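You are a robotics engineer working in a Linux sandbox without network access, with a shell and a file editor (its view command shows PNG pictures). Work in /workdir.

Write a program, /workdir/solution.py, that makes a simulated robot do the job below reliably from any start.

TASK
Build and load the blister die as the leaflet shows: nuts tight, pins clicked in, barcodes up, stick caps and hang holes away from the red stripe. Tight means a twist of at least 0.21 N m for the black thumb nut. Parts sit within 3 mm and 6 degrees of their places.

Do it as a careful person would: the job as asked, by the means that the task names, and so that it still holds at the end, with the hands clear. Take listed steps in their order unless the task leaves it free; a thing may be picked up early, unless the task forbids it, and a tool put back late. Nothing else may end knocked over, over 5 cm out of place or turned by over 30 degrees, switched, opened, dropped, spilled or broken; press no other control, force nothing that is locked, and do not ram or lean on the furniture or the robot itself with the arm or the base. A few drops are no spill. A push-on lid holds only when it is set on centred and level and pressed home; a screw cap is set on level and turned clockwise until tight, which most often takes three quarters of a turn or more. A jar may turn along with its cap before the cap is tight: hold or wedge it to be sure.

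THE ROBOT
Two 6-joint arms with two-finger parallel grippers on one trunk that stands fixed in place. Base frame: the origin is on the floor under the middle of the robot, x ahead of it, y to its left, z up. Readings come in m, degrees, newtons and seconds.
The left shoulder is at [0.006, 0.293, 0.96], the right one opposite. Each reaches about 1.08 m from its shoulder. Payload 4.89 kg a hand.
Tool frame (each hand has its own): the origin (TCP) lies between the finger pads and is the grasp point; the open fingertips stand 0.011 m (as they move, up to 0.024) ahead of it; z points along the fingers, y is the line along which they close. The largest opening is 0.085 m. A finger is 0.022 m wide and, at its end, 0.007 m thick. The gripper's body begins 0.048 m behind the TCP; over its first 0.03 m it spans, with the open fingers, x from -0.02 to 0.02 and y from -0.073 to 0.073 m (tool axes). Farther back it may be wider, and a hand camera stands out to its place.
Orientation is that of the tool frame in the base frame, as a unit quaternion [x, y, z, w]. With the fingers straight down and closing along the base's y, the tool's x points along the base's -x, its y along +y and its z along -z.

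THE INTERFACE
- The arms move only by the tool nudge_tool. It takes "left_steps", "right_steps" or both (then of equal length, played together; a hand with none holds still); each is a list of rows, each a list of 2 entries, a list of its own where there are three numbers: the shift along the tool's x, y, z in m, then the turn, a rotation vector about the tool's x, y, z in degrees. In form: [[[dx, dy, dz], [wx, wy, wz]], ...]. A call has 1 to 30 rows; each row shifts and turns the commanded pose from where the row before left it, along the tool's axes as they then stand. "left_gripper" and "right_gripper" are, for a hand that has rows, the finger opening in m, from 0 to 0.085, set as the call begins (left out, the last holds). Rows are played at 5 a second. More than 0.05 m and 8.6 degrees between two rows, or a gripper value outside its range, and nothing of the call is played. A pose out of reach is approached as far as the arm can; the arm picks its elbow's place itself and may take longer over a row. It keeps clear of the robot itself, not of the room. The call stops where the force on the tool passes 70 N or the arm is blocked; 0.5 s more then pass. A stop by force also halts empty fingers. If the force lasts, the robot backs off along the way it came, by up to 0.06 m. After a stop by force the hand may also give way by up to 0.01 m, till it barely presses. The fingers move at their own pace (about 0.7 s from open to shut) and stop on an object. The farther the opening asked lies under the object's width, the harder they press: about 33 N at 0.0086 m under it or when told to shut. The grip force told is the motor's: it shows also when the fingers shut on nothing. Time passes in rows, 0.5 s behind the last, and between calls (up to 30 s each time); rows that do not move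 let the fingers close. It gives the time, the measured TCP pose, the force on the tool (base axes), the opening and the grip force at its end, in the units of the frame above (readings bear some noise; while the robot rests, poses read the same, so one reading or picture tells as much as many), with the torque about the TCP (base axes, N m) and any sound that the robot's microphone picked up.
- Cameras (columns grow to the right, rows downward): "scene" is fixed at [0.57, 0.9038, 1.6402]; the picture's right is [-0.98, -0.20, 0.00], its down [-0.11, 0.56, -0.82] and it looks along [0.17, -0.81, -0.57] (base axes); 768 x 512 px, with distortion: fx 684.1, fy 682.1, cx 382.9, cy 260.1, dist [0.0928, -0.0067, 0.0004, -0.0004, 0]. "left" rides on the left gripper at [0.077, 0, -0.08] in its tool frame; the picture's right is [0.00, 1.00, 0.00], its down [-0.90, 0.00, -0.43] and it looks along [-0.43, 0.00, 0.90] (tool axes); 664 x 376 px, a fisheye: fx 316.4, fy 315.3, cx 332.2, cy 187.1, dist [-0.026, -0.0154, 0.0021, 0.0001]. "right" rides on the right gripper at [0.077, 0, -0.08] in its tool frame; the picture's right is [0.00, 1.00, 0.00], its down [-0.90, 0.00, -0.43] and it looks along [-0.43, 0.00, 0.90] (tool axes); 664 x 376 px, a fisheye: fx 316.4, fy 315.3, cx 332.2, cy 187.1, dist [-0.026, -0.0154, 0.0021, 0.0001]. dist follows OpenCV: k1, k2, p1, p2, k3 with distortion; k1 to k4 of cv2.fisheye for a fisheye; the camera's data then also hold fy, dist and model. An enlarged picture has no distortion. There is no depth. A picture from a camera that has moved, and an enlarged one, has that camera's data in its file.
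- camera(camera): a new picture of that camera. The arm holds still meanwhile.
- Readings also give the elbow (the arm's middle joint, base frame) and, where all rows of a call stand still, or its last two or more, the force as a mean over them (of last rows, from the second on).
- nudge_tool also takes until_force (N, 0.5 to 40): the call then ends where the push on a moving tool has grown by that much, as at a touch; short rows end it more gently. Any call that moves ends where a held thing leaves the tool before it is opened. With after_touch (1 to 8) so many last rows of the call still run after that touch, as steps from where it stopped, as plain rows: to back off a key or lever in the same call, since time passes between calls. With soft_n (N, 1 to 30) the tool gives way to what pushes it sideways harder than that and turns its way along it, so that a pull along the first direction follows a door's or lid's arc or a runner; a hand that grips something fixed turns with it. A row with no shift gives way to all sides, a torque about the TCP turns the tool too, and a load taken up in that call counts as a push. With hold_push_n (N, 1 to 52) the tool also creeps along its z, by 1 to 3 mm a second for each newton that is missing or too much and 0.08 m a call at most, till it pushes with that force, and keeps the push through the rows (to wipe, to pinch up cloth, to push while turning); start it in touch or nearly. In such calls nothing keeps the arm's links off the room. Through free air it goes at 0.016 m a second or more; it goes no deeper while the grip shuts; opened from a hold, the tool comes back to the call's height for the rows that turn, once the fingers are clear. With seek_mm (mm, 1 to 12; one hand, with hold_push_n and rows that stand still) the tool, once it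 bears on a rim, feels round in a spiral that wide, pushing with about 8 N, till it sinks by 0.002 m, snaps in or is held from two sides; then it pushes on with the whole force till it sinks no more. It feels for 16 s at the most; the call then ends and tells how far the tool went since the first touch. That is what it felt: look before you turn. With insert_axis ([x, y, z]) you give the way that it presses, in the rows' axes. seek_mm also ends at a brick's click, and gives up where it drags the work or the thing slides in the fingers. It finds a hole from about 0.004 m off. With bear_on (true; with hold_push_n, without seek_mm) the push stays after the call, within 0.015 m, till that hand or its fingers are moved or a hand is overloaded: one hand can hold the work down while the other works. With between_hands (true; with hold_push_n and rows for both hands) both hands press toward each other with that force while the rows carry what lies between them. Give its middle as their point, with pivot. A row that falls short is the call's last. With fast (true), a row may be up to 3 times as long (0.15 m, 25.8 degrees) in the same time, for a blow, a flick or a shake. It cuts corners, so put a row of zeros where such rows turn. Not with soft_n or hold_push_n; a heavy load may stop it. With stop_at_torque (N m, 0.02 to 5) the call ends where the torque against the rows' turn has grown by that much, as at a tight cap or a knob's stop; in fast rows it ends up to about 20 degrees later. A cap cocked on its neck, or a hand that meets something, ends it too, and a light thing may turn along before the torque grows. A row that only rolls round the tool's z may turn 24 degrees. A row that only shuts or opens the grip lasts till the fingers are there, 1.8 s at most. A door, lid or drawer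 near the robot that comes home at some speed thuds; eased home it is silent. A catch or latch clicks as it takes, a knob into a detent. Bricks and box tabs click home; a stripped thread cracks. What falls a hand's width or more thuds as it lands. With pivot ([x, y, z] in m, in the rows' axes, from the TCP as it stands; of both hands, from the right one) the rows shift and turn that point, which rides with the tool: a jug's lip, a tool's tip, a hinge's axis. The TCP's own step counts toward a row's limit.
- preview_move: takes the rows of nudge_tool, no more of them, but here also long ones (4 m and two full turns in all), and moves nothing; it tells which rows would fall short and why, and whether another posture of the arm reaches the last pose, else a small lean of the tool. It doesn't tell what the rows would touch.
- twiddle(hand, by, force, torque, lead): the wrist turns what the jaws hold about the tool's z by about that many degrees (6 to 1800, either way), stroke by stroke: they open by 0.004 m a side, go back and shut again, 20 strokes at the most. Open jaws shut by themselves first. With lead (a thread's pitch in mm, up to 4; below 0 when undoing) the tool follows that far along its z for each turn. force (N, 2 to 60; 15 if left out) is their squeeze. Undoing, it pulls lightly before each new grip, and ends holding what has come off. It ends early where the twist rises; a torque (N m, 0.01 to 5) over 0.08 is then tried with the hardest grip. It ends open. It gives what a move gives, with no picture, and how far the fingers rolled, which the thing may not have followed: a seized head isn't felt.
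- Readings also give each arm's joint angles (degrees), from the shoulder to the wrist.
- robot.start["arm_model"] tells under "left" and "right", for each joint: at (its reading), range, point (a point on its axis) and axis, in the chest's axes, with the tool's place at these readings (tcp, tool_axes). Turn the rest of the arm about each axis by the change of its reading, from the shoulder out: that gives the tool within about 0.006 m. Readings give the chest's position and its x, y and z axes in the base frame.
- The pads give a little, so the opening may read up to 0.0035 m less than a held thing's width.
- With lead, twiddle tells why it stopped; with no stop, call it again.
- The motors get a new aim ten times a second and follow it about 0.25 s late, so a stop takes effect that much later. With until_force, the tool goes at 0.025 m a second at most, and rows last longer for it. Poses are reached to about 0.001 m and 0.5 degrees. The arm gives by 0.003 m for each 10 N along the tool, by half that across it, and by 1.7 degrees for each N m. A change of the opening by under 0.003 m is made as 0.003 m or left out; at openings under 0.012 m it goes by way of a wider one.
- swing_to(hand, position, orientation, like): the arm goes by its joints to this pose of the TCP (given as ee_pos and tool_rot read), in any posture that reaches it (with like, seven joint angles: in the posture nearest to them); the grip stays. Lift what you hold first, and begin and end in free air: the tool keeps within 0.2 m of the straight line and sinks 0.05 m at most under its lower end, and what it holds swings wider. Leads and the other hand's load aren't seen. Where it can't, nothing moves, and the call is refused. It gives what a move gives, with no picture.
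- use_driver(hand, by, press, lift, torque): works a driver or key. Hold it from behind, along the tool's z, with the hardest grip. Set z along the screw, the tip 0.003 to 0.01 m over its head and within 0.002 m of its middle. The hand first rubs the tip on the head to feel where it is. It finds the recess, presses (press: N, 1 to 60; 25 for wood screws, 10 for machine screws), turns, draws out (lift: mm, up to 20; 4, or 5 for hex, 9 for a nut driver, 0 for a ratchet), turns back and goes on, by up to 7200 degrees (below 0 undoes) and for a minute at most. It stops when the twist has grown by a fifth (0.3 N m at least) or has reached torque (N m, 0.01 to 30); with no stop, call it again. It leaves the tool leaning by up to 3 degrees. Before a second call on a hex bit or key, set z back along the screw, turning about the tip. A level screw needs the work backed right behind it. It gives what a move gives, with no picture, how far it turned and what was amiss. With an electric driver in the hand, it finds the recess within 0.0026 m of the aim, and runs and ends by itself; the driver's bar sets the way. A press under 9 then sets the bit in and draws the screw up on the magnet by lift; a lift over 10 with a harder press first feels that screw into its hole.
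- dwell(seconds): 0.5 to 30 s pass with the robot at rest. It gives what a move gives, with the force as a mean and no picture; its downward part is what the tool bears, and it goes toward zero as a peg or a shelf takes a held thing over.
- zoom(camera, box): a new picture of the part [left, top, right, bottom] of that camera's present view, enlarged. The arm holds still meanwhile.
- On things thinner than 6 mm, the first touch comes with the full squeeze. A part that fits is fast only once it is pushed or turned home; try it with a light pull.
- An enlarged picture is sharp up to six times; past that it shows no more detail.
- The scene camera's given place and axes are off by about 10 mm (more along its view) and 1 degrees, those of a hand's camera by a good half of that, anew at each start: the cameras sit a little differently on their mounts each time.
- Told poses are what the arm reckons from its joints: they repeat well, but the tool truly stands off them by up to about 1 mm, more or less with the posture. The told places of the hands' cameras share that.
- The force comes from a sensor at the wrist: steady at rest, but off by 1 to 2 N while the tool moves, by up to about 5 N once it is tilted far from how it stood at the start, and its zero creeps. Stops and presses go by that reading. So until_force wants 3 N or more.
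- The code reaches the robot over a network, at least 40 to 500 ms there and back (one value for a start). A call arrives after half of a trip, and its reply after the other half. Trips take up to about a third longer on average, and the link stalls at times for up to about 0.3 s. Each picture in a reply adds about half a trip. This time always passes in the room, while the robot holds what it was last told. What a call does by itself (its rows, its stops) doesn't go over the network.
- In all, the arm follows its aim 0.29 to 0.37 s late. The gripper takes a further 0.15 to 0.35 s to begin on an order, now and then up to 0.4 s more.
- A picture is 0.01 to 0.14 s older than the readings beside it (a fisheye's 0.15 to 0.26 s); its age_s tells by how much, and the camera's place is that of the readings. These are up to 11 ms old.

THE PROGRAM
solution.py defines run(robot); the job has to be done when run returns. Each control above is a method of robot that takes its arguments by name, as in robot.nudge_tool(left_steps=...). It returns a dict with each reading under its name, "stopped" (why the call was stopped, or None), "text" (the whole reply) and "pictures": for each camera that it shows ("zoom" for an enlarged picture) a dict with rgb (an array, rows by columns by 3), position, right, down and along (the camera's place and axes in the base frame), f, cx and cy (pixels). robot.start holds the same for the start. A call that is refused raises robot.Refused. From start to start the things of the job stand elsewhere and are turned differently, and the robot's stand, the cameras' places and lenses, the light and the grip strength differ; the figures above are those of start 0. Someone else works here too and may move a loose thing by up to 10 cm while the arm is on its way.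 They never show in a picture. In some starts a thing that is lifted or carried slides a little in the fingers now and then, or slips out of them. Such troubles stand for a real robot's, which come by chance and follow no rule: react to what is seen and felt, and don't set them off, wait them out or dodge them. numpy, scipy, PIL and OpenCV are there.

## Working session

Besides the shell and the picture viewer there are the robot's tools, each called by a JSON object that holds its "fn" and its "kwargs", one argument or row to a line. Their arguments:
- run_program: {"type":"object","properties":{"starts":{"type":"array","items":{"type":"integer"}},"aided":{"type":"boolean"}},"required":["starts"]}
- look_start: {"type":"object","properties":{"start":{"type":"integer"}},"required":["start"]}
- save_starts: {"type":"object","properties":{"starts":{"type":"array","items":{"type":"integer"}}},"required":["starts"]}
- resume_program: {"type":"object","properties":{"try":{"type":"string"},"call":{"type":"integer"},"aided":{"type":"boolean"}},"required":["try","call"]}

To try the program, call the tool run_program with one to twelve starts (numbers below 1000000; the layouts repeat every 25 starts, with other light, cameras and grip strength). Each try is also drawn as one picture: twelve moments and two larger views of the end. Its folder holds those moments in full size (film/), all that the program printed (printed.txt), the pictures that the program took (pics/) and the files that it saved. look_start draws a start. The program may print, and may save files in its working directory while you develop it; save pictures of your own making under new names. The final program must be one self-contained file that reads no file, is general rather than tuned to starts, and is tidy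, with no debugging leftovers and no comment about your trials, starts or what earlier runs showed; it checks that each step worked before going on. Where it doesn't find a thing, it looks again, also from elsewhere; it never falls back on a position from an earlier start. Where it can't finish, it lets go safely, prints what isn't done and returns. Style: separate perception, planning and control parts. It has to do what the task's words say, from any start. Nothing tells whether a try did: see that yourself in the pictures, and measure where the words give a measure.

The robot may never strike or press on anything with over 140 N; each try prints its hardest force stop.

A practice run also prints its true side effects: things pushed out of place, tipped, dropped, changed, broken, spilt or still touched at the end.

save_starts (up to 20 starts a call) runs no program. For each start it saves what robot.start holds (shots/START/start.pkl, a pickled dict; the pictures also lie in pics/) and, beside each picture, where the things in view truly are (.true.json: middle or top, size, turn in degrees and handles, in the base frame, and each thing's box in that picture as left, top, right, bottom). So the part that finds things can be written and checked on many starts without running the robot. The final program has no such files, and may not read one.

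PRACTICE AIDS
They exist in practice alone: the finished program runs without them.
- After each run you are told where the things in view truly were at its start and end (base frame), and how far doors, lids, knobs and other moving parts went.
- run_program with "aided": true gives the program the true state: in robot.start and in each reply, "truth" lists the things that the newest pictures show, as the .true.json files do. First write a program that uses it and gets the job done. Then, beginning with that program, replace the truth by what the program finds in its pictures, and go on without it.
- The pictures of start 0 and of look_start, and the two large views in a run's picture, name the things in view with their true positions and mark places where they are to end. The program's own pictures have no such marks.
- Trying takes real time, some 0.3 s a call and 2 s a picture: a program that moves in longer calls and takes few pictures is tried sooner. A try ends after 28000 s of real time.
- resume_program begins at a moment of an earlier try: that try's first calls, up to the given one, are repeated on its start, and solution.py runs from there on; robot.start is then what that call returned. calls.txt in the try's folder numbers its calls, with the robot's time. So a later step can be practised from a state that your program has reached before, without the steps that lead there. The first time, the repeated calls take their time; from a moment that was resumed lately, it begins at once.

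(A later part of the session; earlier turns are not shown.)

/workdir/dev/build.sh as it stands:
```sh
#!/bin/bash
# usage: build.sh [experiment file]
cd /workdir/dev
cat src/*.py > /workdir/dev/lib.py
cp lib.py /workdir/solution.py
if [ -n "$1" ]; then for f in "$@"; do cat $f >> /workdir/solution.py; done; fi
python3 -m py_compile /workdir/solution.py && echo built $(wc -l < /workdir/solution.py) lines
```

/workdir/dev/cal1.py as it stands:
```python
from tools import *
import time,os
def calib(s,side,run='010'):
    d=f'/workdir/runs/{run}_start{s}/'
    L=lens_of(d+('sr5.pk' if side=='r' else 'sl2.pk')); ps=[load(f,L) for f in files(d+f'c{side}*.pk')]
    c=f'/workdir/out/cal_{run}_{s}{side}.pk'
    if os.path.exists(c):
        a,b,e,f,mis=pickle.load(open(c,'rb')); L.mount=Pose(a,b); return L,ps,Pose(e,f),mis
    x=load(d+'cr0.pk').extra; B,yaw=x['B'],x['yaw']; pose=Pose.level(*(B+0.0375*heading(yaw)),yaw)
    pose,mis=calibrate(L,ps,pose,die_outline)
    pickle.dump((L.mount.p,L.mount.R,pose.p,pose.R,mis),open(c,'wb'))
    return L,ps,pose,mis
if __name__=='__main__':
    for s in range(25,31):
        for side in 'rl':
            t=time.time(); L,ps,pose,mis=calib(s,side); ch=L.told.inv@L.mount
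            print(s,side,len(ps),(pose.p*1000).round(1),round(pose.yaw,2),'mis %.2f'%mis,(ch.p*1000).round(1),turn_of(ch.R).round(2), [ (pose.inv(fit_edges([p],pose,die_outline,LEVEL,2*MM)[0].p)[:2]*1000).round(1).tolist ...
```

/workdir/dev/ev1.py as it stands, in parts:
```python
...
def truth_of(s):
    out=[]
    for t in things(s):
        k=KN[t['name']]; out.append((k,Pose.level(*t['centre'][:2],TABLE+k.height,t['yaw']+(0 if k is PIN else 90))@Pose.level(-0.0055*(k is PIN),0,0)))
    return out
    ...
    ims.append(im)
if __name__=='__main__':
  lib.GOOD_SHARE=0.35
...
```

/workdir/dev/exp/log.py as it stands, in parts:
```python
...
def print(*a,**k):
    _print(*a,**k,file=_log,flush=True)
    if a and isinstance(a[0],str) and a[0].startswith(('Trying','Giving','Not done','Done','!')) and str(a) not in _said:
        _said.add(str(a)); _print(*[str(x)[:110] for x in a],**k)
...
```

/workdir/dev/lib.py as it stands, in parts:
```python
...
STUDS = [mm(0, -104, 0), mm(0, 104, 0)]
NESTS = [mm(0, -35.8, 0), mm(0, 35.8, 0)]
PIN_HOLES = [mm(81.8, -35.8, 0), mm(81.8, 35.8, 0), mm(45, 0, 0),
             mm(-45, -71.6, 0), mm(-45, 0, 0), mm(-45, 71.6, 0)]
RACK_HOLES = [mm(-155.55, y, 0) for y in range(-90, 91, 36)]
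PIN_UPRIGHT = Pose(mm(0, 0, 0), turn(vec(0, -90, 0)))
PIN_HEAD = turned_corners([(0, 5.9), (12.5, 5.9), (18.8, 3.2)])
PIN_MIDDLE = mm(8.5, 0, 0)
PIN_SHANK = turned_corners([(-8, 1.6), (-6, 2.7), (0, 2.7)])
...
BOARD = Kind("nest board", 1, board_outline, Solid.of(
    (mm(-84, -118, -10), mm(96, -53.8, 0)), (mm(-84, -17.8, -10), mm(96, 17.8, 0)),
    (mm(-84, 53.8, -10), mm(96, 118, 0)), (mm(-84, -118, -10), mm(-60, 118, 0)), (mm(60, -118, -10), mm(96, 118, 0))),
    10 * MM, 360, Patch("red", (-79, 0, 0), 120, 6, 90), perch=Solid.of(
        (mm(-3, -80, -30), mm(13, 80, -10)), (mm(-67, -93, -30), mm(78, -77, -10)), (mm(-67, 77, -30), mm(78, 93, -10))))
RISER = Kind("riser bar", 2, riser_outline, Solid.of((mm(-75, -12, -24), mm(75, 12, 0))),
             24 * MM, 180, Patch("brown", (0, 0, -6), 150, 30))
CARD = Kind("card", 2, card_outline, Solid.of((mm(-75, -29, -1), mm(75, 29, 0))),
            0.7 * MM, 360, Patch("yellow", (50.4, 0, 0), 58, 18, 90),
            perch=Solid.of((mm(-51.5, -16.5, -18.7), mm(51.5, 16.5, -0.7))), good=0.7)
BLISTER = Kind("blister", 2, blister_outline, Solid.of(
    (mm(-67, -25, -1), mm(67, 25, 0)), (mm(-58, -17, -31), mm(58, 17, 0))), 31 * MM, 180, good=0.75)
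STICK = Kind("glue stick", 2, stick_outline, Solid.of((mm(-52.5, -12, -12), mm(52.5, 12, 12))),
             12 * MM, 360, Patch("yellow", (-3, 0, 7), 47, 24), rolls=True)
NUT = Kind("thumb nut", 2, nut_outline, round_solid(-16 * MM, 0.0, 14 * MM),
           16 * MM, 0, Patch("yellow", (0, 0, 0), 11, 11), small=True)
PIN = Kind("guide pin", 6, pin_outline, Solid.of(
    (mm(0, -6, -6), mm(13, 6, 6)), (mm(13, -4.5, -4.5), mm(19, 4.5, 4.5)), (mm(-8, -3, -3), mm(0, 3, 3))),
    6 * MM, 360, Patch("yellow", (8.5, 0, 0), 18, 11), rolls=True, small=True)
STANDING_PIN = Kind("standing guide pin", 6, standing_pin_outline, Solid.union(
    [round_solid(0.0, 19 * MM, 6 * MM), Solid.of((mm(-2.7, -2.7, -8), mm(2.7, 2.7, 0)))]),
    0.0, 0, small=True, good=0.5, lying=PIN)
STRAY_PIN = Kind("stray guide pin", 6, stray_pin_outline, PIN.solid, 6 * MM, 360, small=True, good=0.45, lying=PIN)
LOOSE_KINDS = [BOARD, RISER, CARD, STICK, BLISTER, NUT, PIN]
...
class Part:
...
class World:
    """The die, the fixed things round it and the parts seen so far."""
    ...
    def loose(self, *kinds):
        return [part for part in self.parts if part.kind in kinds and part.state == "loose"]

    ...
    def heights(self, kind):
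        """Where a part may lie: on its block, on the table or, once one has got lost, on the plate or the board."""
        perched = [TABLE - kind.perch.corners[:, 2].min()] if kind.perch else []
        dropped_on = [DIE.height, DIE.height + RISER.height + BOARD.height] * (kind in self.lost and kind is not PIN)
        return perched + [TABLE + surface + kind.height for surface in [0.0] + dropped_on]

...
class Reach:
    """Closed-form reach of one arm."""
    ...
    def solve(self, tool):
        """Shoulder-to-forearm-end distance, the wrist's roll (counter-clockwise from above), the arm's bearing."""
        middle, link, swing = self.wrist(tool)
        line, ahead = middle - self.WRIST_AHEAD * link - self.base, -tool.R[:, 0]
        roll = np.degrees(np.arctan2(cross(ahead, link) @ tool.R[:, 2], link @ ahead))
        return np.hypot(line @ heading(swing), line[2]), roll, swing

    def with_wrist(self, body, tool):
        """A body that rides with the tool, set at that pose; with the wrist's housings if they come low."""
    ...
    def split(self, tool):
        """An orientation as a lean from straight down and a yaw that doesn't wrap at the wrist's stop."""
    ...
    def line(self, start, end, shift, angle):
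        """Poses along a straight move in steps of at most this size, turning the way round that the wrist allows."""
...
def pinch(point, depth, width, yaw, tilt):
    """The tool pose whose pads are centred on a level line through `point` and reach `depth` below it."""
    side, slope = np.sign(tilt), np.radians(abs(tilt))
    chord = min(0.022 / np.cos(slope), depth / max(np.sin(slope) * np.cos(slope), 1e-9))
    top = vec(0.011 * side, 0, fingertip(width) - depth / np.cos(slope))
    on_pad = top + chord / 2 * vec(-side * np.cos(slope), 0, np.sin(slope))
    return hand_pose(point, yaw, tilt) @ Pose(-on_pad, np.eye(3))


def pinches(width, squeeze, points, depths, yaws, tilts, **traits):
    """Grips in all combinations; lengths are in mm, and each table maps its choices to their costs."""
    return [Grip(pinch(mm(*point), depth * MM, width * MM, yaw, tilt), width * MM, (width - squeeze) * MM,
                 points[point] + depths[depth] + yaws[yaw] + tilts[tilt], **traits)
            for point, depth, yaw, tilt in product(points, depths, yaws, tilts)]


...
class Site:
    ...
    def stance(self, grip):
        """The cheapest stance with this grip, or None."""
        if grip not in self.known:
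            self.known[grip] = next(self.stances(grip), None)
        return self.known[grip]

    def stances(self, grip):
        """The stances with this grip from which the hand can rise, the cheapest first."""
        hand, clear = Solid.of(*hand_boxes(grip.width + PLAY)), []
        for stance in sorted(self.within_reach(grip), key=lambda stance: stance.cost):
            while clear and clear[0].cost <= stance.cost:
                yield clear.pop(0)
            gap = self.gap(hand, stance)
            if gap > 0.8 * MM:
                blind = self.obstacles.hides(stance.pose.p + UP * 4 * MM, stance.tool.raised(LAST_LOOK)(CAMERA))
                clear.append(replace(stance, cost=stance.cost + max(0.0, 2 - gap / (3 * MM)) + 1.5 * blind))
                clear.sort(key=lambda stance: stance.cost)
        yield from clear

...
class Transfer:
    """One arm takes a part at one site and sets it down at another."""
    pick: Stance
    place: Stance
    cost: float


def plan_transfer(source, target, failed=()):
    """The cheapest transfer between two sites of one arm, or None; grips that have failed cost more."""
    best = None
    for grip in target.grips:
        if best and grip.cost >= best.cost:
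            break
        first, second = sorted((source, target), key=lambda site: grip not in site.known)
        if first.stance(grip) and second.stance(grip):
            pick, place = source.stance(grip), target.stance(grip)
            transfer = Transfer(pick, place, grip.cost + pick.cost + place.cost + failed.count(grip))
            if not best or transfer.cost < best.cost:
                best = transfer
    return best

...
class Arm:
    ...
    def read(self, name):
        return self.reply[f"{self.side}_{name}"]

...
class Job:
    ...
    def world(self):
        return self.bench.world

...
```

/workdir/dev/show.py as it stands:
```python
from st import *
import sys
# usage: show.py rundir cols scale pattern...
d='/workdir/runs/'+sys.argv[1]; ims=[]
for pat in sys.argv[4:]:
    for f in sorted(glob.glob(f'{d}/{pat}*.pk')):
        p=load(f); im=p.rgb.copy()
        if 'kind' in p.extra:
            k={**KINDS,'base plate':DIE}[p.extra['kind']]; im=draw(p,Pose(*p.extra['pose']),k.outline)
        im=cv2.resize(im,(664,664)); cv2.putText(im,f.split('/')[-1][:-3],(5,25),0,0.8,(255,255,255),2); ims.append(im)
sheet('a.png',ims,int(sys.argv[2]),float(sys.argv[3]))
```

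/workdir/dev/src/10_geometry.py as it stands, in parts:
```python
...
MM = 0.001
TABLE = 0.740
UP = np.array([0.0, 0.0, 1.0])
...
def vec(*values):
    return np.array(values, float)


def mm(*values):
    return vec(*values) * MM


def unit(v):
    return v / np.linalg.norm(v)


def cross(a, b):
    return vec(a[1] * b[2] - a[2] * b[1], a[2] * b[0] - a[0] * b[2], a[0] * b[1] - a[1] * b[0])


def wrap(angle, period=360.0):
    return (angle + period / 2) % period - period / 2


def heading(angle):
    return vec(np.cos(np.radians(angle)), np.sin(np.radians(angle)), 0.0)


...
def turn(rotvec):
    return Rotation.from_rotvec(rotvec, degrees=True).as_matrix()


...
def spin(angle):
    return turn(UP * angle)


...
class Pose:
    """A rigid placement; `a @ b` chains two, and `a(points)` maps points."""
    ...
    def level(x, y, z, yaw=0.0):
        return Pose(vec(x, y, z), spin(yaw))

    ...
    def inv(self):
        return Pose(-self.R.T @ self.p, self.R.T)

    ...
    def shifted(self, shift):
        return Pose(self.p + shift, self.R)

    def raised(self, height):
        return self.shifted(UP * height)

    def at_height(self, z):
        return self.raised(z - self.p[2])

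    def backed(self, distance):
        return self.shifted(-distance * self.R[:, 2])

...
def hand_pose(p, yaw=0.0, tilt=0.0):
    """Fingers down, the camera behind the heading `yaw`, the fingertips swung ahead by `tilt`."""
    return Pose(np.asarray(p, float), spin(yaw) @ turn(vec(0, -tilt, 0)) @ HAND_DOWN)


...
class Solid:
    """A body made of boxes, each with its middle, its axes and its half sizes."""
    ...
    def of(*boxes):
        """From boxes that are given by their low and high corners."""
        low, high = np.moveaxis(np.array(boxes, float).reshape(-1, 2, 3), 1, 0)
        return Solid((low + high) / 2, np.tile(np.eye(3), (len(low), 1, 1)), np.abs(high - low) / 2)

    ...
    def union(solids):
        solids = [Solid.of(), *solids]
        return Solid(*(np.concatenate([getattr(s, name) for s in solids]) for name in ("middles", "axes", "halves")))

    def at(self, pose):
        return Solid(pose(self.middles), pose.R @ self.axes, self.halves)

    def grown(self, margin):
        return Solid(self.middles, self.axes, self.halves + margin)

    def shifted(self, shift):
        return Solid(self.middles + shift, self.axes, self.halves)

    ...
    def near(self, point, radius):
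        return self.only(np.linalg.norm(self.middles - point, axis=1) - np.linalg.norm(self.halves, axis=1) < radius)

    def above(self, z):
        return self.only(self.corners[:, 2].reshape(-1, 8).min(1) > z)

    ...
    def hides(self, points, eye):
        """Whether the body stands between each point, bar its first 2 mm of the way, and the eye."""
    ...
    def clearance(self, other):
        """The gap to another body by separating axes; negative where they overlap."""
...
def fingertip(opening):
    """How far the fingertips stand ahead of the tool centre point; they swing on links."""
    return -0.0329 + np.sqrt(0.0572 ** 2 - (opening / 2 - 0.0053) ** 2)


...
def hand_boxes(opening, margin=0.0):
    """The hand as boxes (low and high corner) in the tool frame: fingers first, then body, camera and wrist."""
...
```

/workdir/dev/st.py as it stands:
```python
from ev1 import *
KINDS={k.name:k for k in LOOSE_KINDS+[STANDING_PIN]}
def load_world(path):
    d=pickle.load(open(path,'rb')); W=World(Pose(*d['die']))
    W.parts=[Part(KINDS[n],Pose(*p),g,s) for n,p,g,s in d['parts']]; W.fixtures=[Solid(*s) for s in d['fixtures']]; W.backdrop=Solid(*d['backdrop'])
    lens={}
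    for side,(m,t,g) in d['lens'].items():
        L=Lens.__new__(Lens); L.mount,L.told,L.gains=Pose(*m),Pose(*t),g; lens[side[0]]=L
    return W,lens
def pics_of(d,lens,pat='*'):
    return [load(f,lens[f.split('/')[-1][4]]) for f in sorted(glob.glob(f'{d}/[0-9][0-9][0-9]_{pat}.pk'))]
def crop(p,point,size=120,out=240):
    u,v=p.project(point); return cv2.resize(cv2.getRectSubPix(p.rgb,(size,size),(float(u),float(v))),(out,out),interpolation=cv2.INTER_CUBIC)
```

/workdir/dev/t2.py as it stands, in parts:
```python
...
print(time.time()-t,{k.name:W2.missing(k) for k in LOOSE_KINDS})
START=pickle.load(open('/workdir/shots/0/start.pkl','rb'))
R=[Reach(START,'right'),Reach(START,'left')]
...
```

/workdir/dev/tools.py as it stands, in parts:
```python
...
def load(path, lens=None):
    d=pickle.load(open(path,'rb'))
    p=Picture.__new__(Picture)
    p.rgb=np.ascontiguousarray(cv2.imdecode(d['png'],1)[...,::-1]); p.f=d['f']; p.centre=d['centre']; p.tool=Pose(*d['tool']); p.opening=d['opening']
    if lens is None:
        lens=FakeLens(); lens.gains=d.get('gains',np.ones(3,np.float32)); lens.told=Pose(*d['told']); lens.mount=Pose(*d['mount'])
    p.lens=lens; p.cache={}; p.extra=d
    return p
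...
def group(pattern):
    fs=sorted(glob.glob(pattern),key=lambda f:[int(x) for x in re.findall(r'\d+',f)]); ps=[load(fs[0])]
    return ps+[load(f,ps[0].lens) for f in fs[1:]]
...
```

View /workdir/out/a.png

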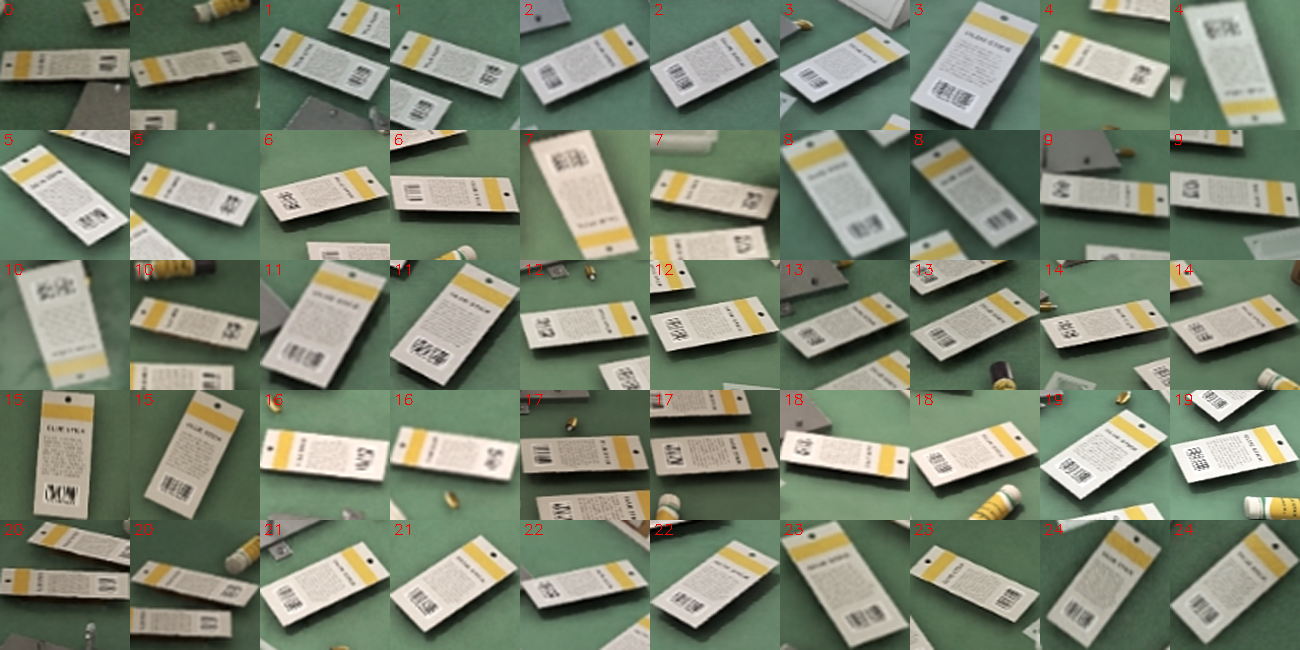

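```bash
cd /workdir/dev; cat > src/55_grips.py <<'E'

# ----------------------------------------------------------------------------
# Planning: grips
# ----------------------------------------------------------------------------

PLAY = 6 * MM                   # how much wider than a part the fingers stand before they shut and after they let go
HOVER = 60 * MM                 # how high over a grip the hand looks, and how far it then moves straight down and up
LAST_LOOK = 25 * MM             # the height of its last look on the way down
CAMERA = mm(77, 0, -80)


@dataclass(frozen=True, eq=False)
class Grip:
    tool: Pose                  # in the part's frame
    width: float                # of the part between the pads
    shut: float                 # the opening asked for while it is held
    cost: float
    exact: bool = True          # otherwise it only serves to lay the part somewhere else
    grounded: bool = False      # whether the fingertips go down till they touch what the part lies on


def pinch(point, depth, width, yaw, tilt):
    """The tool pose whose pads are centred on a level line through `point` and reach `depth` below it."""
    side, slope = np.sign(tilt), np.radians(abs(tilt))
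    chord = min(0.022 / np.cos(slope), depth / max(np.sin(slope) * np.cos(slope), 1e-9))
    top = vec(0.011 * side, 0, fingertip(width) - depth / np.cos(slope))
    on_pad = top + chord / 2 * vec(-side * np.cos(slope), 0, np.sin(slope))
    return hand_pose(point, yaw, tilt) @ Pose(-on_pad, np.eye(3))


def pinches(width, squeeze, points, depths, yaws, tilts, **traits):
    """Grips in all combinations; lengths are in mm, and each table maps its choices to their costs."""
    return [Grip(pinch(mm(*point), depth * MM, width * MM, yaw, tilt), width * MM, (width - squeeze) * MM,
                 points[point] + depths[depth] + yaws[yaw] + tilts[tilt], **traits)
            for point, depth, yaw, tilt in product(points, depths, yaws, tilts)]


def along(z, costs):
    """Points on a part's length at height `z`, to either side of its middle."""
    return {(side * x, 0, z): cost for x, cost in costs.items() for side in (1, -1)}


def racking_grips():
    """Grips on a lying pin that leave most of its shank free."""
    grips = pinches(11.8, 11, {(0, 0, 0): 0}, {5.9: 0}, {180: 0}, {12: 0.2, 16: 0, 20: 0.2, 24: 0.8}, grounded=True)
    starts = [Solid.of(*hand_boxes(grip.width)[:1]).at(grip.tool).corners[:, 0].min() for grip in grips]
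    return [replace(grip, tool=grip.tool.shifted(vec(-2.5 * MM - start, 0, 0))) for grip, start in zip(grips, starts)]


def skew_grips():
    """Grips on a lying pin at any angle, which get it away from a wall."""
    grips, corners = [], np.concatenate([PIN_HEAD, PIN_SHANK]) / MM
    for yaw in (yaw for yaw in np.arange(0, 360, 7.5) if yaw % 15 == 0 or abs(wrap(yaw, 180)) > 60):
        ahead, across = heading(yaw), heading(yaw + 90)
        low, high = (corners @ across).min(), (corners @ across).max()
        skew = abs(wrap(yaw, 180))
        middle = (low + high) / 2 * across + 5.4 * ahead[0] * ahead
        points = {tuple(middle + shift * ahead): 1 + abs(shift) / 4 + (2.5 if 0 < skew < 80 else skew / 60)
                  for shift in (0, -3, 3, -5.5, 5.5, -7.5, 7.5)}
        grips += pinches(high - low, high - low - 0.8, points, {5.9: 0}, {yaw: 0}, SLANTS, exact=False, grounded=True)
    return grips


EITHER_WAY = {0: 0, 180: 0}
SLANTS = {tilt: abs(tilt) / 20 for tilt in (0, 10, -10, 20, -20, 28, -30, -40)}
GRIPS = {
    RISER: pinches(24, 12, along(-12, {0: 0, 20: 1.5}), {7: 0, -2: 2}, EITHER_WAY, SLANTS),
    BOARD: pinches(35.6, 12, {(7, 0, -5): 0}, {3.5: 0}, EITHER_WAY, SLANTS),
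    NUT: pinches(28, 12, {(0, 0, -8): 0, (0, 0, -2): 2}, {4.5: 0}, {0: 0}, SLANTS),
    STANDING_PIN: pinches(11.8, 11, {(0, 0, 8): 0}, {5: 0}, {0: 0}, SLANTS),
    STRAY_PIN: skew_grips(),
    STICK: pinches(24, 6, {(0, 0, 0): 0}, {3.5: 0}, EITHER_WAY, SLANTS),
    BLISTER: pinches(50, 6, along(-0.5, {0: 0, 15: 1}), {6.5: 0}, EITHER_WAY, SLANTS),
    CARD: pinches(58, 2.2, along(-0.3, {0: 0, 15: 1, 26: 2.5}), {5.5: 0}, EITHER_WAY, SLANTS),
}
GRIPS[PIN] = racking_grips() + GRIPS[STRAY_PIN]
# The shut fingertips on a standing pin's flat tip.
PRESSES = [Grip(hand_pose(mm(0, 0, 18.8 + 3.2 * np.tan(np.radians(abs(tilt)))), 0, tilt).backed(fingertip(0.0)),
                0.0, 0.0, 5 * cost) for tilt, cost in SLANTS.items()]


def likenesses(kind, pose):
    """The poses at which a part can be handled as if it were at `pose`, each with the cost of doing so."""
    if kind is STICK:
        return [(pose @ Pose(vec(0, 0, 0), turn(vec(roll, 0, 0))), abs(roll) / 14) for roll in (0, 10, -10, 20, -20)]
    if kind is STRAY_PIN:
        return [(Pose.level(*pose(PIN_MIDDLE), pose.yaw) @ Pose.level(*-PIN_MIDDLE), 0.0)]
    upright = kind.period == 0 or abs(pose.R[2, 0]) > 0.9
    return [(Pose(pose.p, spin(yaw) @ pose.R), 0.0) for yaw in range(0, 360, 12 if upright else kind.period)]


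def way_out(kind, pose, obstacles):
    """The least shift that gets a flat part out from under what overhangs it; none if nothing does."""
    solid = kind.solid.at(pose)
    roof = obstacles.above(solid.corners[:, 2].max())
    column = solid.grown(UP * HOVER / 2).shifted(UP * HOVER / 2)
    if not kind.small and column.clearance(roof) < 2 * MM:
        shifts = sorted(product(range(5, 50, 5), range(0, 360, 30)), key=lambda s: s[0] + abs(wrap(s[1], 180)) / 10)
        for shift in (distance * MM * heading(pose.yaw + angle) + UP * 3 * MM for distance, angle in shifts):
            if column.shifted(shift).clearance(roof) > 4 * MM and solid.shifted(shift).clearance(obstacles) > 2 * MM:
                return shift
    return vec(0, 0, 0)


@dataclass(frozen=True, eq=False)
class Stance:
    """A grip on a part that stands at `pose`, from where it can rise after the shift `exit`."""
    grip: Grip
    pose: Pose
    exit: np.ndarray
    cost: float

    @property
    def tool(self):
        return self.pose @ self.grip.tool


class Site:
    """A place of a part, with the ways in which one arm can hold it there. Some parts may be thought away."""

    def __init__(self, reach, world, kind, pose, *without, grips=None):
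        self.reach, self.kind, self.pose = reach, kind, pose
        self.table, self.obstacles = world.table, world.obstacles(*without).near(pose.p, 0.5)
        self.grips = sorted(grips or GRIPS[kind], key=lambda grip: grip.cost)
        self.poses, self.exit, self.known = likenesses(kind, pose), way_out(kind, pose, self.obstacles), {}

    @classmethod
    def source(cls, reach, world, part, *without, grips=None):
        return cls(reach, world, part.kind, part.pose, part, *without, grips=grips)

    @classmethod
    def seat(cls, reach, world, kind, pose):
        return cls(reach, world, kind, pose, grips=[grip for grip in GRIPS[kind] if grip.exact])

    def stance(self, grip):
        """The cheapest stance with this grip, or None."""
        if grip not in self.known:
            self.known[grip] = next(self.stances(grip), None)
        return self.known[grip]

    def first_stance(self):
        """The cheapest stance with the cheapest grip that has one, or None."""
        return next(filter(None, map(self.stance, self.grips)), None)

    def stances(self, grip):
        """The stances with this grip from which the hand can rise, the cheapest first."""
        hand, clear = Solid.of(*hand_boxes(grip.width + PLAY)), []
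        for stance in sorted(self.within_reach(grip), key=lambda stance: stance.cost):
            while clear and clear[0].cost <= stance.cost:
                yield clear.pop(0)
            gap = self.gap(hand, stance)
            if gap > 0.8 * MM:
                blind = self.obstacles.hides(stance.pose.p + UP * 4 * MM, stance.tool.raised(LAST_LOOK)(CAMERA))
                clear.append(replace(stance, cost=stance.cost + max(0.0, 2 - gap / (3 * MM)) + 1.5 * blind))
                clear.sort(key=lambda stance: stance.cost)
        yield from clear

    @property
    def rises(self):
        """Where the hand gets to, from a stance, on its way down and up."""
        starts = [vec(0, 0, 0)] + [self.exit] * bool(self.exit.any())
        return [start + UP * rise for rise in (0, HOVER, HOVER / 3) for start in starts]

    def within_reach(self, grip):
        for pose, cost in self.poses:
            tool = pose @ grip.tool
            margin = min(self.reach.margin(tool.shifted(rise)) for rise in self.rises)
            if margin > 3 * MM:
                roll = abs(self.reach.solve(tool)[1])
                yield Stance(grip, pose, self.exit, cost + roll / 180 + max(0.0, 1 - margin / (25 * MM)))

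    def gap(self, hand, stance):
        """The least gap to other things on the way to and from a stance; 0 if the table is in the way."""
        hand, gap = self.reach.with_wrist(hand, stance.tool.raised(stance.grip.grounded * MM)), 1.0
        if hand.clearance(self.table) < 0.8 * MM:
            return 0.0
        for rise in self.rises:
            if gap > 0:
                gap = min(gap, hand.shifted(rise).clearance(self.obstacles))
        return gap


@dataclass(frozen=True, eq=False)
class Transfer:
    """One arm takes a part at one site and sets it down at another."""
    pick: Stance
    place: Stance
    cost: float


def plan_transfer(source, target, failed=()):
    """The cheapest transfer between two sites of one arm, or None; grips that have failed cost more."""
    best, shared = None, set(source.grips)
    for grip in (grip for grip in target.grips if grip in shared):
        if best and grip.cost >= best.cost:
            break
        first, second = sorted((source, target), key=lambda site: grip not in site.known)
        if first.stance(grip) and second.stance(grip):
            pick, place = source.stance(grip), target.stance(grip)
            transfer = Transfer(pick, place, grip.cost + pick.cost + place.cost + failed.count(grip))
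            if not best or transfer.cost < best.cost:
                best = transfer
    return best

E
cat > src/57_relay.py <<'E'

# ----------------------------------------------------------------------------
# Planning: handing a part on by way of the table, and clearing the way to it
# ----------------------------------------------------------------------------

def table_places(world, part):
    """Poses on the bare table for a part, the handiest first."""
    kind, obstacles = part.kind.family, world.obstacles(part)
    side = np.sign(world.die.inv(part.pose.p)[1])
    spots = [mm(x, y, 0) for x in range(-200, 120, 25) for y in range(-500, 501, 25)]
    spots.sort(key=lambda spot: np.linalg.norm(spot - mm(-150, 200 * side, 0)))
    yaws = sorted(range(-180, 180, 30), key=abs) if kind.period else [0]
    on_table = world.table.grown(mm(-30, -150, 100))
    for spot in spots:
        middle = world.die(spot) * vec(1, 1, 0) + UP * (TABLE + kind.height)
        if obstacles.distance(middle) > 30 * MM and on_table.distance(middle) < -min(kind.solid.halves[0, 0], 0.03):
            for pose in (Pose(middle, world.die.R @ spin(yaw)) for yaw in yaws if -90 <= yaw < 90 or kind.period > 180):
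                if kind.solid.at(pose).clearance(obstacles) > 12 * MM:
                    yield pose


def block_places(world, card):
    """Poses for a card on a card block, as it can't be taken up from the bare table; the nearest first."""
    obstacles = world.obstacles(card)
    blocks = [block for block in world.fixtures[1:] if len(block.middles) == 1]
    for block in sorted(blocks, key=lambda block: block.distance(card.pose.p)):
        middle = Pose(block.middles[0], block.axes[0]).at_height(world.heights(CARD)[0])
        for x, yaw in product((0, 18, -18, 35, -35), sorted(range(-180, 180, 30), key=abs)):
            pose = middle @ Pose.level(x * MM, 0, 0, yaw)
            if CARD.solid.at(pose.raised(5 * MM)).clearance(obstacles) > 4 * MM:
                yield pose


def plan_relay(reaches, world, part, onward, keep_clear=Solid.of(), tries=150):
    """The stop to which some arm can take a part so that the first arm can go on from there; or None.

    `onward` gives the first arm's plan from a stop, or None."""
    kind = part.kind.family
    able = [source for source in (Site.source(reach, world, part) for reach in reaches) if source.first_stance()]
    places = (block_places if kind is CARD else table_places)(world, part)
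    plans = []
    for pose in islice((pose for pose in places if kind.solid.at(pose).clearance(keep_clear) > 0), tries * bool(able)):
        stops = {reach: Site(reach, world, kind, pose, part) for reach in reaches}
        plan = None if stops[reaches[0]].exit.any() else onward(stops[reaches[0]])
        for source in able if plan else []:
            if transfer := plan_transfer(source, stops[source.reach], part.failed):
                plans.append((transfer.cost + plan.cost, stops[source.reach]))
        if len(plans) >= 12:
            break
    return min(plans, key=lambda plan: plan[0])[1] if plans else None


def plan_clearance(reaches, world, part):
    """A loose neighbour that keeps the hands from a part, and a stop for it out of the way; or None."""
    room = part.solid.grown(mm(27, 27, 60))
    neighbours = [other for other in world.loose(*LOOSE_KINDS, STRAY_PIN)
                  if other is not part and other.solid.clearance(room) < 28 * MM]
    neighbours.sort(key=lambda other: other.solid.clearance(part.solid))
    for other in neighbours:
        if any(Site.source(reach, world, part, other).first_stance() for reach in reaches):
            if stop := plan_relay(reaches, world, other, Site.first_stance, room):
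                return other, stop
    return None


def plan_errand(reaches, world, parts, targets):
    """Which part to take next and where to: one of `parts` to a target or to a stop, or one in the way; or None.

    The easiest goes first, but for pins beside the rack, which get hard to reach as it fills."""
    def onward(source, failed=()):
        return next(filter(None, (plan_transfer(source, target, failed) for target in targets)), None)

    def rank(part):
        from_rack = np.linalg.norm(world.die(RACK_HOLES) - part.pose.p, axis=1).min()
        return not (part.kind.family is PIN and from_rack < 90 * MM), direct[part].cost if direct[part] else np.inf

    direct = {part: onward(Site.source(reaches[0], world, part), part.failed) for part in parts}
    for part in sorted(parts, key=rank):
        if target := direct[part].target if direct[part] else plan_relay(reaches, world, part, onward):
            return part, target
    return next(filter(None, (plan_clearance(reaches, world, part) for part in parts)), None)

E
python3 - <<'E'
p='/workdir/dev/src/55_grips.py'; s=open(p).read()
s=s.replace('''    pick: Stance
    place: Stance
    cost: float
''','''    pick: Stance
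    target: Site
    cost: float
''').replace("Transfer(pick, place, grip.cost","Transfer(pick, target, grip.cost")
open(p,'w').write(s)
E
cat > src/60_paths.py <<'E'

# ----------------------------------------------------------------------------
# Planning: views and routes
# ----------------------------------------------------------------------------

CRUISE = TABLE + 95 * MM        # nothing of an empty hand comes lower than this on a longer move
LOW_CRUISE = TABLE + 50 * MM    # nor of a loaded one, which keeps low so that a slip does no harm


def view_of(reach, lens, world, target, yaw, slant, distance):
    """A tool pose from which the camera faces `target`, leaning outward as far as the reach needs; or None."""
    hinge = np.cross(-UP, unit((target - reach.base) * vec(1, 1, 0)))
    hand = Solid.of(*hand_boxes(0.085))
    for lean in range(0, 60, 5):
        tool = Pose(vec(0, 0, 0), turn(hinge * lean) @ hand_pose(target, yaw, slant).R)
        tool = tool.shifted(target - (tool @ lens.mount)(UP * distance))
        if (reach.margin(tool) > 10 * MM and hand.at(tool).corners[:, 2].min() > CRUISE - 10 * MM
                and hand.at(tool).clearance(world.backdrop) > 15 * MM):
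            return tool
    return None


def line_is_clear(reach, body, room, start, end, gap):
    """Whether a straight move stays within reach and keeps `gap` from the room, or what its ends leave of it."""
    gap = min(gap, *(reach.with_wrist(body, pose).clearance(room) - 2 * MM for pose in (start, end)))
    margin = min(0.0, reach.margin(start), reach.margin(end)) - 1 * MM
    return all(reach.margin(pose) > margin and reach.with_wrist(body, pose).clearance(room) > gap
               for pose in reach.line(start, end, 20 * MM, 6.0))


def routes(reach, world, body, start, end, loaded):
    """Lists of waypoints that take `body`, given in the tool frame, from start to end by a clear way."""
    def waypoint(pose, lift, pull):
        """Above a pose and nearer to the robot; a load stays over the table."""
        if loaded:
            pull = np.clip(world.die.inv(pose.p)[0] + 190 * MM, 0.0, pull)
        lift += max(0.0, floor - body.at(pose).corners[:, 2].min())
        return pose.shifted(UP * lift + pull * unit((reach.base - pose.p) * vec(1, 1, 0)))

    room, floor = Solid.union([world.table, world.obstacles()]), LOW_CRUISE if loaded else CRUISE
    distance, angle = start.gap(end)
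    if distance < 50 * MM and angle < 30 and line_is_clear(reach, body, room, start, end, 10 * MM):
        yield [end]
    for lift, pull in sorted(product((0, 0.025, 0.05, 0.08, 0.12), (0, 0.03, 0.07, 0.15)), key=sum):
        waypoints = [start, waypoint(start, lift, pull), waypoint(end, lift, pull), end]
        lowest = min(body.at(pose).corners[:, 2].min() for pose in reach.line(*waypoints[1:3], 40 * MM, 10.0))
        if (lowest > floor - 10 * MM and min(reach.margin(pose) for pose in waypoints[1:3]) > 0
                and all(line_is_clear(reach, body, room, a, b, 15 * MM) for a, b in zip(waypoints, waypoints[1:]))):
            yield waypoints[1:]

E
cat > pl1.py <<'E'
from ev1 import *
import time,sys
START=pickle.load(open('/workdir/shots/0/start.pkl','rb'))
class A:
    def __init__(s,side): s.reach=Reach(START,side); s.side=side
R,L=A('right'),A('left')
DIES={s:(x,y) for (x,y),ss in {(.855,-.2):(0,1,3,9,16,17,19,21,22,23),(.805,-.25):(2,4,5,7,11,12,14,20),(.805,-.2):(6,8,13,15,24),(.805,-.3):(10,),(.905,-.2):(18,)}.items() for s in ss}
def truth_world(s):
    W=World(Pose.level(*DIES[s],0.752))
    for k,P in truth_of(s):
        if k is BOARD: P=P@Pose.level(-0.006,0,0)
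        if k.perch: P=P.at_height(W.heights(k)[0])
        W.parts.append(Part(k,P))
        if k.perch: W.fixtures.append(k.perch.at(P))
    wall = Solid.of((mm(0,-220,0), mm(200,220,300)))
    far=max([W.die.inv(q.solid.corners)[:,0].max() for q in W.parts if abs(W.die.inv(q.pose.p)[1])<0.2]+[0.16])+0.01
    W.backdrop=wall.at(W.die@Pose(vec(far,0,-0.012),turn(vec(0,18,0))))
    return W
SEATS=[(PIN,None) for h in RACK_HOLES]+[(RISER,Pose.level(*(h+mm(0,0,24)))) for h in STUDS]+[(BOARD,Pose.level(0,0,0.034))]+[(NUT,Pose.level(*(h+mm(0,0,58)))) for h in STUDS]\
  +[(STANDING_PIN,Pose.level(*(h+mm(0,0,34)))) for h in PIN_HOLES]+[(BLISTER,Pose.level(*(h+mm(0,0,42)))) for h in NESTS]+[(STICK,Pose.level(*(h+mm(0,0,41)))) for h in NESTS]+[(CARD,Pose.level(*(h+mm(0,0,41.8)))) for h in NESTS]
def simulate(W):
    out=[]; holes=list(RACK_HOLES)
    for kind,seat in SEATS:
        goals=[W.die@seat] if seat else [W.die@Pose(h+mm(0,0,3.5),PIN_UPRIGHT.R) for h in holes]
        n=kind.name.split()[-1][:3]
        for tries in range(5):
            parts=W.loose(kind)
            if not parts: break
            tg=[Site.seat(R.reach,W,kind,g) for g in goals]; t=time.time()
            e=plan_errand([R.reach,L.reach],W,parts,tg); dt=time.time()-t
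            if e is None:
                p=parts[0]; out.append(f'{n}[FAIL {(W.die.inv(p.pose.p)*1000).round()[:2]} {p.pose.yaw:.0f} {dt:.0f}s]'); k=0; break
            p,tgt=e; tr=plan_transfer(Site.source(tgt.reach,W,p),tgt)
            if tr.pick.exit.any(): out.append(f'{n}exit{(tr.pick.exit*1000).round()}')
            if tgt in tg:
                k=tg.index(tgt)
                if tr.cost>4.5: out.append(f'{n}{tr.cost:.1f}')
                break
            out.append(f'{n}[{p.kind.name[:5] if p.kind is not kind else ""}{"r" if tgt.reach is R.reach else "l"}{tr.cost:.1f} {dt:.0f}s]'); p.pose=tgt.pose
        if not parts: continue
        p.pose=goals[k]; p.state='home'
        if kind is PIN: holes.pop(k); p.kind=STANDING_PIN; p.pose=Pose(goals[k].p-mm(0,0,3.5),np.eye(3)); p.state='loose'
        if kind is STANDING_PIN:
            st=Site.source(R.reach,W,p,grips=PRESSES).first_stance()
            if not st or st.tool.lean>1: out.append(f'press{st.tool.lean:.0f}' if st else 'pressFAIL')
        if kind is NUT:
            p.pose=p.pose.raised(-0.008); tool=p.pose@pinch(mm(0,0,-8),4.5*MM,28*MM,0,0); m=R.reach.margin(tool.raised(HOVER))
            if m<0.01: out.append(f'nutreach{m*1000:.0f}')
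        if kind in(BLISTER,STICK,CARD): p.pose=p.pose.raised({BLISTER:-0.007,STICK:-0.024,CARD:-0.006}[kind])
    return out
if __name__=='__main__':
  for s in map(int,sys.argv[1:]):
    W=truth_world(s); t0=time.time(); out=simulate(W)
    print(s,W.die.p[:2],'%.0fs'%(time.time()-t0),' '.join(out),flush=True)
E
./build.sh; (timeout 560 python3 pl1.py 0 8 10 11 1 2 3 4 5 6 7 9 > /tmp/a.txt 2>&1 &  timeout 560 python3 pl1.py 15 18 12 13 14 16 17 19 20 21 22 23 24 > /tmp/b.txt 2>&1; wait); cat /tmp/a.txt /tmp/b.txt
```

```text
built 1954 lines
0 [ 0.855 -0.2  ] 9s pin[r3.5 1s] pin[r5.9 2s] boa[l1.8 0s] press10 carexit[ -3. -10.   3.]
8 [ 0.805 -0.2  ] 9s pin[r5.7 2s] pin[r2.1 0s] pin[r4.6 1s] pin[r2.5 1s]
10 [ 0.805 -0.3  ] 13s pin[r4.7 1s] pin[l2.7 1s] pin[r3.9 2s] pin[cardr1.3 3s] pin[r4.8 1s]
11 [ 0.805 -0.25 ] 8s pin[r6.5 1s] pin[r1.1 0s] carexit[ 5. -8.  3.] car4.6
1 [ 0.855 -0.2  ] 9s pin[l2.8 0s] pin[r3.1 2s] boa[l1.4 0s] press10
2 [ 0.805 -0.25 ] 8s pin[r5.0 1s] pin[r3.9 1s] pin[r2.1 0s]
3 [ 0.855 -0.2  ] 8s pin[r4.7 1s] pin[r5.7 1s] press10
4 [ 0.805 -0.25 ] 6s pin4.6 pin[r4.3 1s]
5 [ 0.805 -0.25 ] 6s pin[l3.2 0s] pin[r3.6 1s] boa[l1.4 0s]
6 [ 0.805 -0.2  ] 9s pin[l5.7 2s] pin[r6.2 1s]
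7 [ 0.805 -0.25 ] 8s pin[r5.9 2s] pin[r3.8 1s]
9 [ 0.855 -0.2  ] 8s pin[r5.5 2s] pin[l1.4 0s] pin[r3.5 1s] boa[l1.9 0s] press10
15 [ 0.805 -0.2  ] 23s pin[r6.4 3s] pin[r3.4 3s] pin[thumbr1.3 2s] pin[r6.1 2s]
18 [ 0.905 -0.2  ] 10s pin[r4.2 2s] pin[r6.0 1s] pin[r4.6 1s] boa[l2.8 0s] press10 press20 press10 carexit[ 4. -9.  3.]
12 [ 0.805 -0.25 ] 8s pin[r2.7 2s] pin[r1.6 0s] pin[r2.6 1s]
13 [ 0.805 -0.2  ] 8s pin[r5.2 1s] pin[r3.6 1s]
14 [ 0.805 -0.25 ] 9s pin[r6.0 1s] pin[r2.5 0s] pin[r5.0 1s]
16 [ 0.855 -0.2  ] 9s pin[r4.9 2s] pin[r2.9 2s] boa[l2.2 0s] press10
17 [ 0.855 -0.2  ] 7s pin[r2.6 1s] pin[r4.3 1s] boa[l1.4 0s] press10
19 [ 0.855 -0.2  ] 6s pin[r5.4 1s] boa[l2.0 0s] press10
20 [ 0.805 -0.25 ] 7s pin[l1.5 0s] pin[r3.2 1s] pin[r4.5 1s] pin[r1.8 1s]
21 [ 0.855 -0.2  ] 10s pin5.1 pin[r6.2 1s] pin[r4.9 1s] pin[r3.7 1s] pin[r3.3 1s] pin[r1.9 0s] press10
22 [ 0.855 -0.2  ] 8s pin[r5.4 1s] pin[r6.4 1s] boa[l2.7 0s] press10 carexit[ -1. -10.   3.]
23 [ 0.855 -0.2  ] 5s pin4.8 boa[l1.9 0s] nut4.8 press10
24 [ 0.805 -0.2  ] 7s pin[l8.9 2s]
```

```bash
cd /workdir/dev; sed -i 's/STICK: pinches(24, 6,/STICK: pinches(24, 4,/' src/55_grips.py; cat > t11.py <<'E'
import glob,re,collections,numpy as np
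S=collections.defaultdict(list)
for f in sorted(glob.glob('/workdir/runs/0[12][0-9]_*/log.txt')):
    kind=None; prev=None
    for l in open(f):
        if l.startswith('take ') : kind=re.match(r'take (.*?) (left|right)',l); kind=kind and kind.group(1); prev=None; exact=('w 11.8' in l or 'pin' not in l)
        m=re.match(r'  inhand (\d+) w=(\S+) g=(\S+) x=(\S+) z=\S+ p=\S+ \((\S+)\) x=(\S+) z=(\S+) p=(\S+) \((\S+)\)',l)
        if m and kind and exact:
            v=list(map(float,m.groups())); S[kind].append(v)
            if prev and kind!='blister' and (abs(v[3]-prev[3])>0.9 or abs(v[4]-prev[4])>0.25 or abs(v[3])>1.5): print(f[14:25],kind,prev,'->',v)
            prev=v
for k,v in S.items():
    v=np.array(v); print(k,len(v),'x',np.percentile(v[:,3],[2,50,98]).round(1),'share',np.percentile(v[:,4],[2,50,98]).round(2),'gain',np.percentile(v[:,8]-v[:,4],[50,90,99]).round(2))
E
python3 t11.py; python3 show.py 020_start53 3 0.6 129_ 130_ 131_ >/dev/null 2>&1 || true
```

```text
017_start25 guide pin [52.0, 11.2, 35.3, -0.6, 0.62, -3.1, -1.0, 6.2, 0.5] -> [53.0, 11.2, 34.5, -0.6, 0.9, -0.9, -0.1, 0.9, 0.95]
017_start25 thumb nut [75.0, 27.6, 34.9, 0.1, 0.92, 0.7, -0.6, -0.8, 0.92] -> [76.0, 27.6, 34.6, 0.2, 0.65, 1.2, -1.2, -2.6, 0.63]
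017_start25 thumb nut [80.0, 27.2, 34.1, -0.1, 1.0, -0.1, -2.0, 0.0, 1.0] -> [81.0, 27.2, 34.8, -0.1, 0.65, -0.0, -2.3, 0.6, 0.63]
017_start27 guide pin [32.0, 12.0, 38.1, 0.0, 0.66, 0.5, -0.9, -2.2, 0.68] -> [33.0, 12.0, 37.4, 0.0, 0.39, 1.1, -1.6, -0.5, 0.39]
017_start27 guide pin [51.0, 11.6, 38.1, -0.0, 0.77, 0.5, -1.2, -2.8, 0.75] -> [52.0, 11.6, 37.8, -0.3, 0.36, 0.5, -0.7, 1.9, 0.38]
017_start27 thumb nut [72.0, 27.6, 37.7, -0.5, 0.98, 2.0, -3.0, -1.7, 0.92] -> [73.0, 27.6, 38.1, -0.4, 0.71, 2.8, -3.8, -5.7, 0.71]
017_start27 guide pin [108.0, 11.6, 37.8, 0.2, 0.63, 1.6, -2.5, -3.5, 0.68] -> [109.0, 11.6, 37.9, 0.2, 0.37, 1.5, -2.1, -1.6, 0.38]
017_start39 guide pin [36.0, 11.9, 51.6, -0.5, 0.79, 0.3, -2.8, -3.7, 0.68] -> [37.0, 11.9, 51.5, -0.8, 0.45, 0.1, -2.7, -4.3, 0.49]
017_start39 guide pin [40.0, 11.9, 52.2, -0.5, 0.71, -1.1, 0.8, -0.3, 0.71] -> [41.0, 11.9, 52.7, -0.8, 0.29, 11.9, -8.5, 15.2, 0.38]
020_start50 guide pin [38.0, 12.0, 37.7, -0.4, 0.77, 4.1, 2.6, -3.8, 0.76] -> [39.0, 12.0, 38.4, -3.3, 0.68, 5.5, 5.2, -4.2, 0.95]
020_start50 thumb nut [89.0, 27.6, 37.7, 0.2, 0.76, -4.8, 6.7, 5.7, 0.82] -> [90.0, 27.6, 37.2, 0.5, 0.47, -4.9, 6.9, 4.2, 0.55]
020_start50 glue stick [664.0, 24.1, 17.9, 1.5, 0.26, -4.6, 5.0, -1.9, 0.52] -> [665.0, 24.1, 17.6, -0.3, 0.63, 1.0, -0.6, 2.1, 0.68]
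020_start50 glue stick [669.0, 24.1, 18.0, 1.2, 0.26, -3.7, 4.0, -0.6, 0.68] -> [670.0, 24.1, 17.6, 1.3, 0.74, 3.3, -1.0, 3.6, 0.83]
020_start51 guide pin [28.0, 11.9, 36.9, 0.4, 0.62, -4.5, -2.3, 4.5, 0.59] -> [29.0, 11.9, 37.1, 0.3, 1.0, -4.2, -2.3, 3.9, 0.95]
020_start52 guide pin [28.0, 12.0, 36.9, -0.5, 0.71, 0.6, 0.7, 1.4, 0.83] -> [29.0, 12.0, 36.9, 0.5, 0.81, 0.1, -0.1, 0.7, 0.82]
020_start53 guide pin [33.0, 12.0, 42.5, -0.0, 0.62, 6.6, 5.6, -12.0, 0.8] -> [34.0, 12.0, 43.0, -0.0, 0.88, -0.7, -0.3, 3.5, 0.87]
020_start53 guide pin [54.0, 11.6, 42.9, 1.5, 1.0, 1.2, -0.2, 0.3, 1.0] -> [55.0, 11.6, 42.2, 1.7, 0.86, 0.6, -0.5, 2.4, 0.9]
020_start55 guide pin [28.0, 12.0, 50.8, -1.7, 0.95, -1.6, 0.3, 1.3, 1.0] -> [29.0, 12.0, 50.6, -1.7, 1.0, -1.2, 0.6, 1.4, 0.95]
020_start55 guide pin [32.0, 11.5, 50.7, -2.3, 0.86, -1.0, 1.0, 1.1, 0.86] -> [33.0, 11.5, 51.4, -2.0, 0.81, -0.5, 1.4, 1.8, 0.81]
020_start55 guide pin [37.0, 12.0, 50.6, -2.3, 0.86, -1.5, 0.7, 1.3, 0.91] -> [38.0, 12.0, 51.3, -2.5, 0.91, -1.2, 1.1, 2.2, 1.0]
020_start55 guide pin [45.0, 12.0, 50.6, -2.3, 1.0, -2.1, 0.5, 2.0, 1.0] -> [46.0, 12.0, 51.3, -2.4, 0.96, -2.5, 0.5, 3.0, 0.96]
020_start55 guide pin [50.0, 12.0, 50.7, -1.2, 0.44, 3.7, 3.8, -2.7, 0.77] -> [51.0, 12.0, 51.1, -1.7, 0.72, 4.6, 4.0, -6.2, 0.76]
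020_start55 guide pin [54.0, 12.0, 51.2, -3.3, 0.71, -3.3, 0.2, 3.8, 0.78] -> [55.0, 12.0, 50.8, -3.0, 0.75, -2.4, 0.8, 3.2, 1.0]
020_start55 guide pin [69.0, 11.5, 50.2, -2.6, 0.67, -1.9, 0.6, 1.4, 0.9] -> [70.0, 11.5, 50.7, -2.1, 0.95, -1.5, 0.7, 2.3, 0.86]
020_start55 riser bar [74.0, 24.0, 50.6, -0.4, 0.9, -0.0, 0.4, 1.1, 0.88] -> [75.0, 24.0, 50.6, 0.2, 0.48, -1.5, -3.4, 1.8, 0.88]
020_start55 thumb nut [101.0, 27.2, 49.1, 0.4, 1.0, 0.6, -0.2, 0.0, 1.0] -> [102.0, 27.2, 49.1, 0.6, 0.7, 1.5, -1.1, -3.8, 0.69]
020_start56 guide pin [33.0, 11.9, 36.9, -1.9, 0.7, -5.5, -1.3, 6.8, 0.88] -> [34.0, 11.9, 37.1, -1.7, 1.0, -7.4, -2.5, 6.8, 1.0]
020_start56 guide pin [53.0, 11.9, 36.4, -2.0, 1.0, -8.9, -3.2, 6.6, 1.0] -> [54.0, 11.9, 36.8, -1.6, 0.87, -5.7, -1.5, 6.6, 0.88]
020_start56 guide pin [58.0, 11.6, 36.9, -2.2, 0.9, -9.0, -3.2, 5.9, 1.0] -> [59.0, 11.6, 36.9, -1.6, 0.76, -5.4, -1.3, 6.1, 0.74]
020_start56 riser bar [73.0, 24.1, 36.8, 0.5, 0.8, 0.4, 0.4, -0.9, 0.77] -> [74.0, 24.1, 36.6, 0.6, 0.53, 0.5, 0.4, -0.9, 0.58]
020_start57 guide pin [28.0, 12.0, 37.0, -1.8, 0.86, -2.2, -0.1, 0.2, 0.86] -> [29.0, 12.0, 37.0, -2.3, 0.67, -5.5, -0.7, 3.4, 0.57]
020_start57 guide pin [49.0, 12.0, 32.6, -1.6, 0.64, -4.8, -1.3, 3.1, 0.6] -> [50.0, 12.0, 32.5, -2.0, 0.68, -4.0, -1.1, 1.7, 0.61]
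020_start57 guide pin [64.0, 12.0, 36.0, -1.6, 0.67, -5.7, -1.9, 5.2, 0.71] -> [65.0, 12.0, 36.4, -1.7, 0.67, -6.5, -2.4, 4.0, 0.67]
020_start57 standing guide pin [109.0, 11.6, 37.0, -2.0, 0.75, -0.4, -2.6, 3.8, 0.75] -> [110.0, 11.6, 36.7, -2.0, 0.81, 0.6, -3.6, 2.7, 0.75]
guide pin 153 x [-2.6 -0.3  1.4] share [0.36 0.82 1.  ] gain [0.   0.11 0.26]
riser bar 48 x [-0.7  0.1  1.1] share [0.47 0.71 0.93] gain [0.02 0.11 0.27]
nest board 32 x [-0.5  0.   0.4] share [0.81 0.97 1.  ] gain [-0.02  0.    0.17]
thumb nut 46 x [-0.6  0.1  1.1] share [0.37 0.7  1.  ] gain [0.   0.08 0.14]
standing guide pin 112 x [-0.8 -0.1  0.3] share [0.62 0.94 1.  ] gain [0.   0.06 0.13]
blister 34 x [-1.3 -0.1  1. ] share [0.12 0.24 0.41] gain [0.36 0.69 0.73]
glue stick 32 x [-1.2  0.1  1.4] share [0.26 0.74 0.97] gain [0.05 0.16 0.4 ]
card 32 x [-1.7  0.1  0.4] share [0.06 0.7  1.  ] gain [0.05 0.19 0.31]
```

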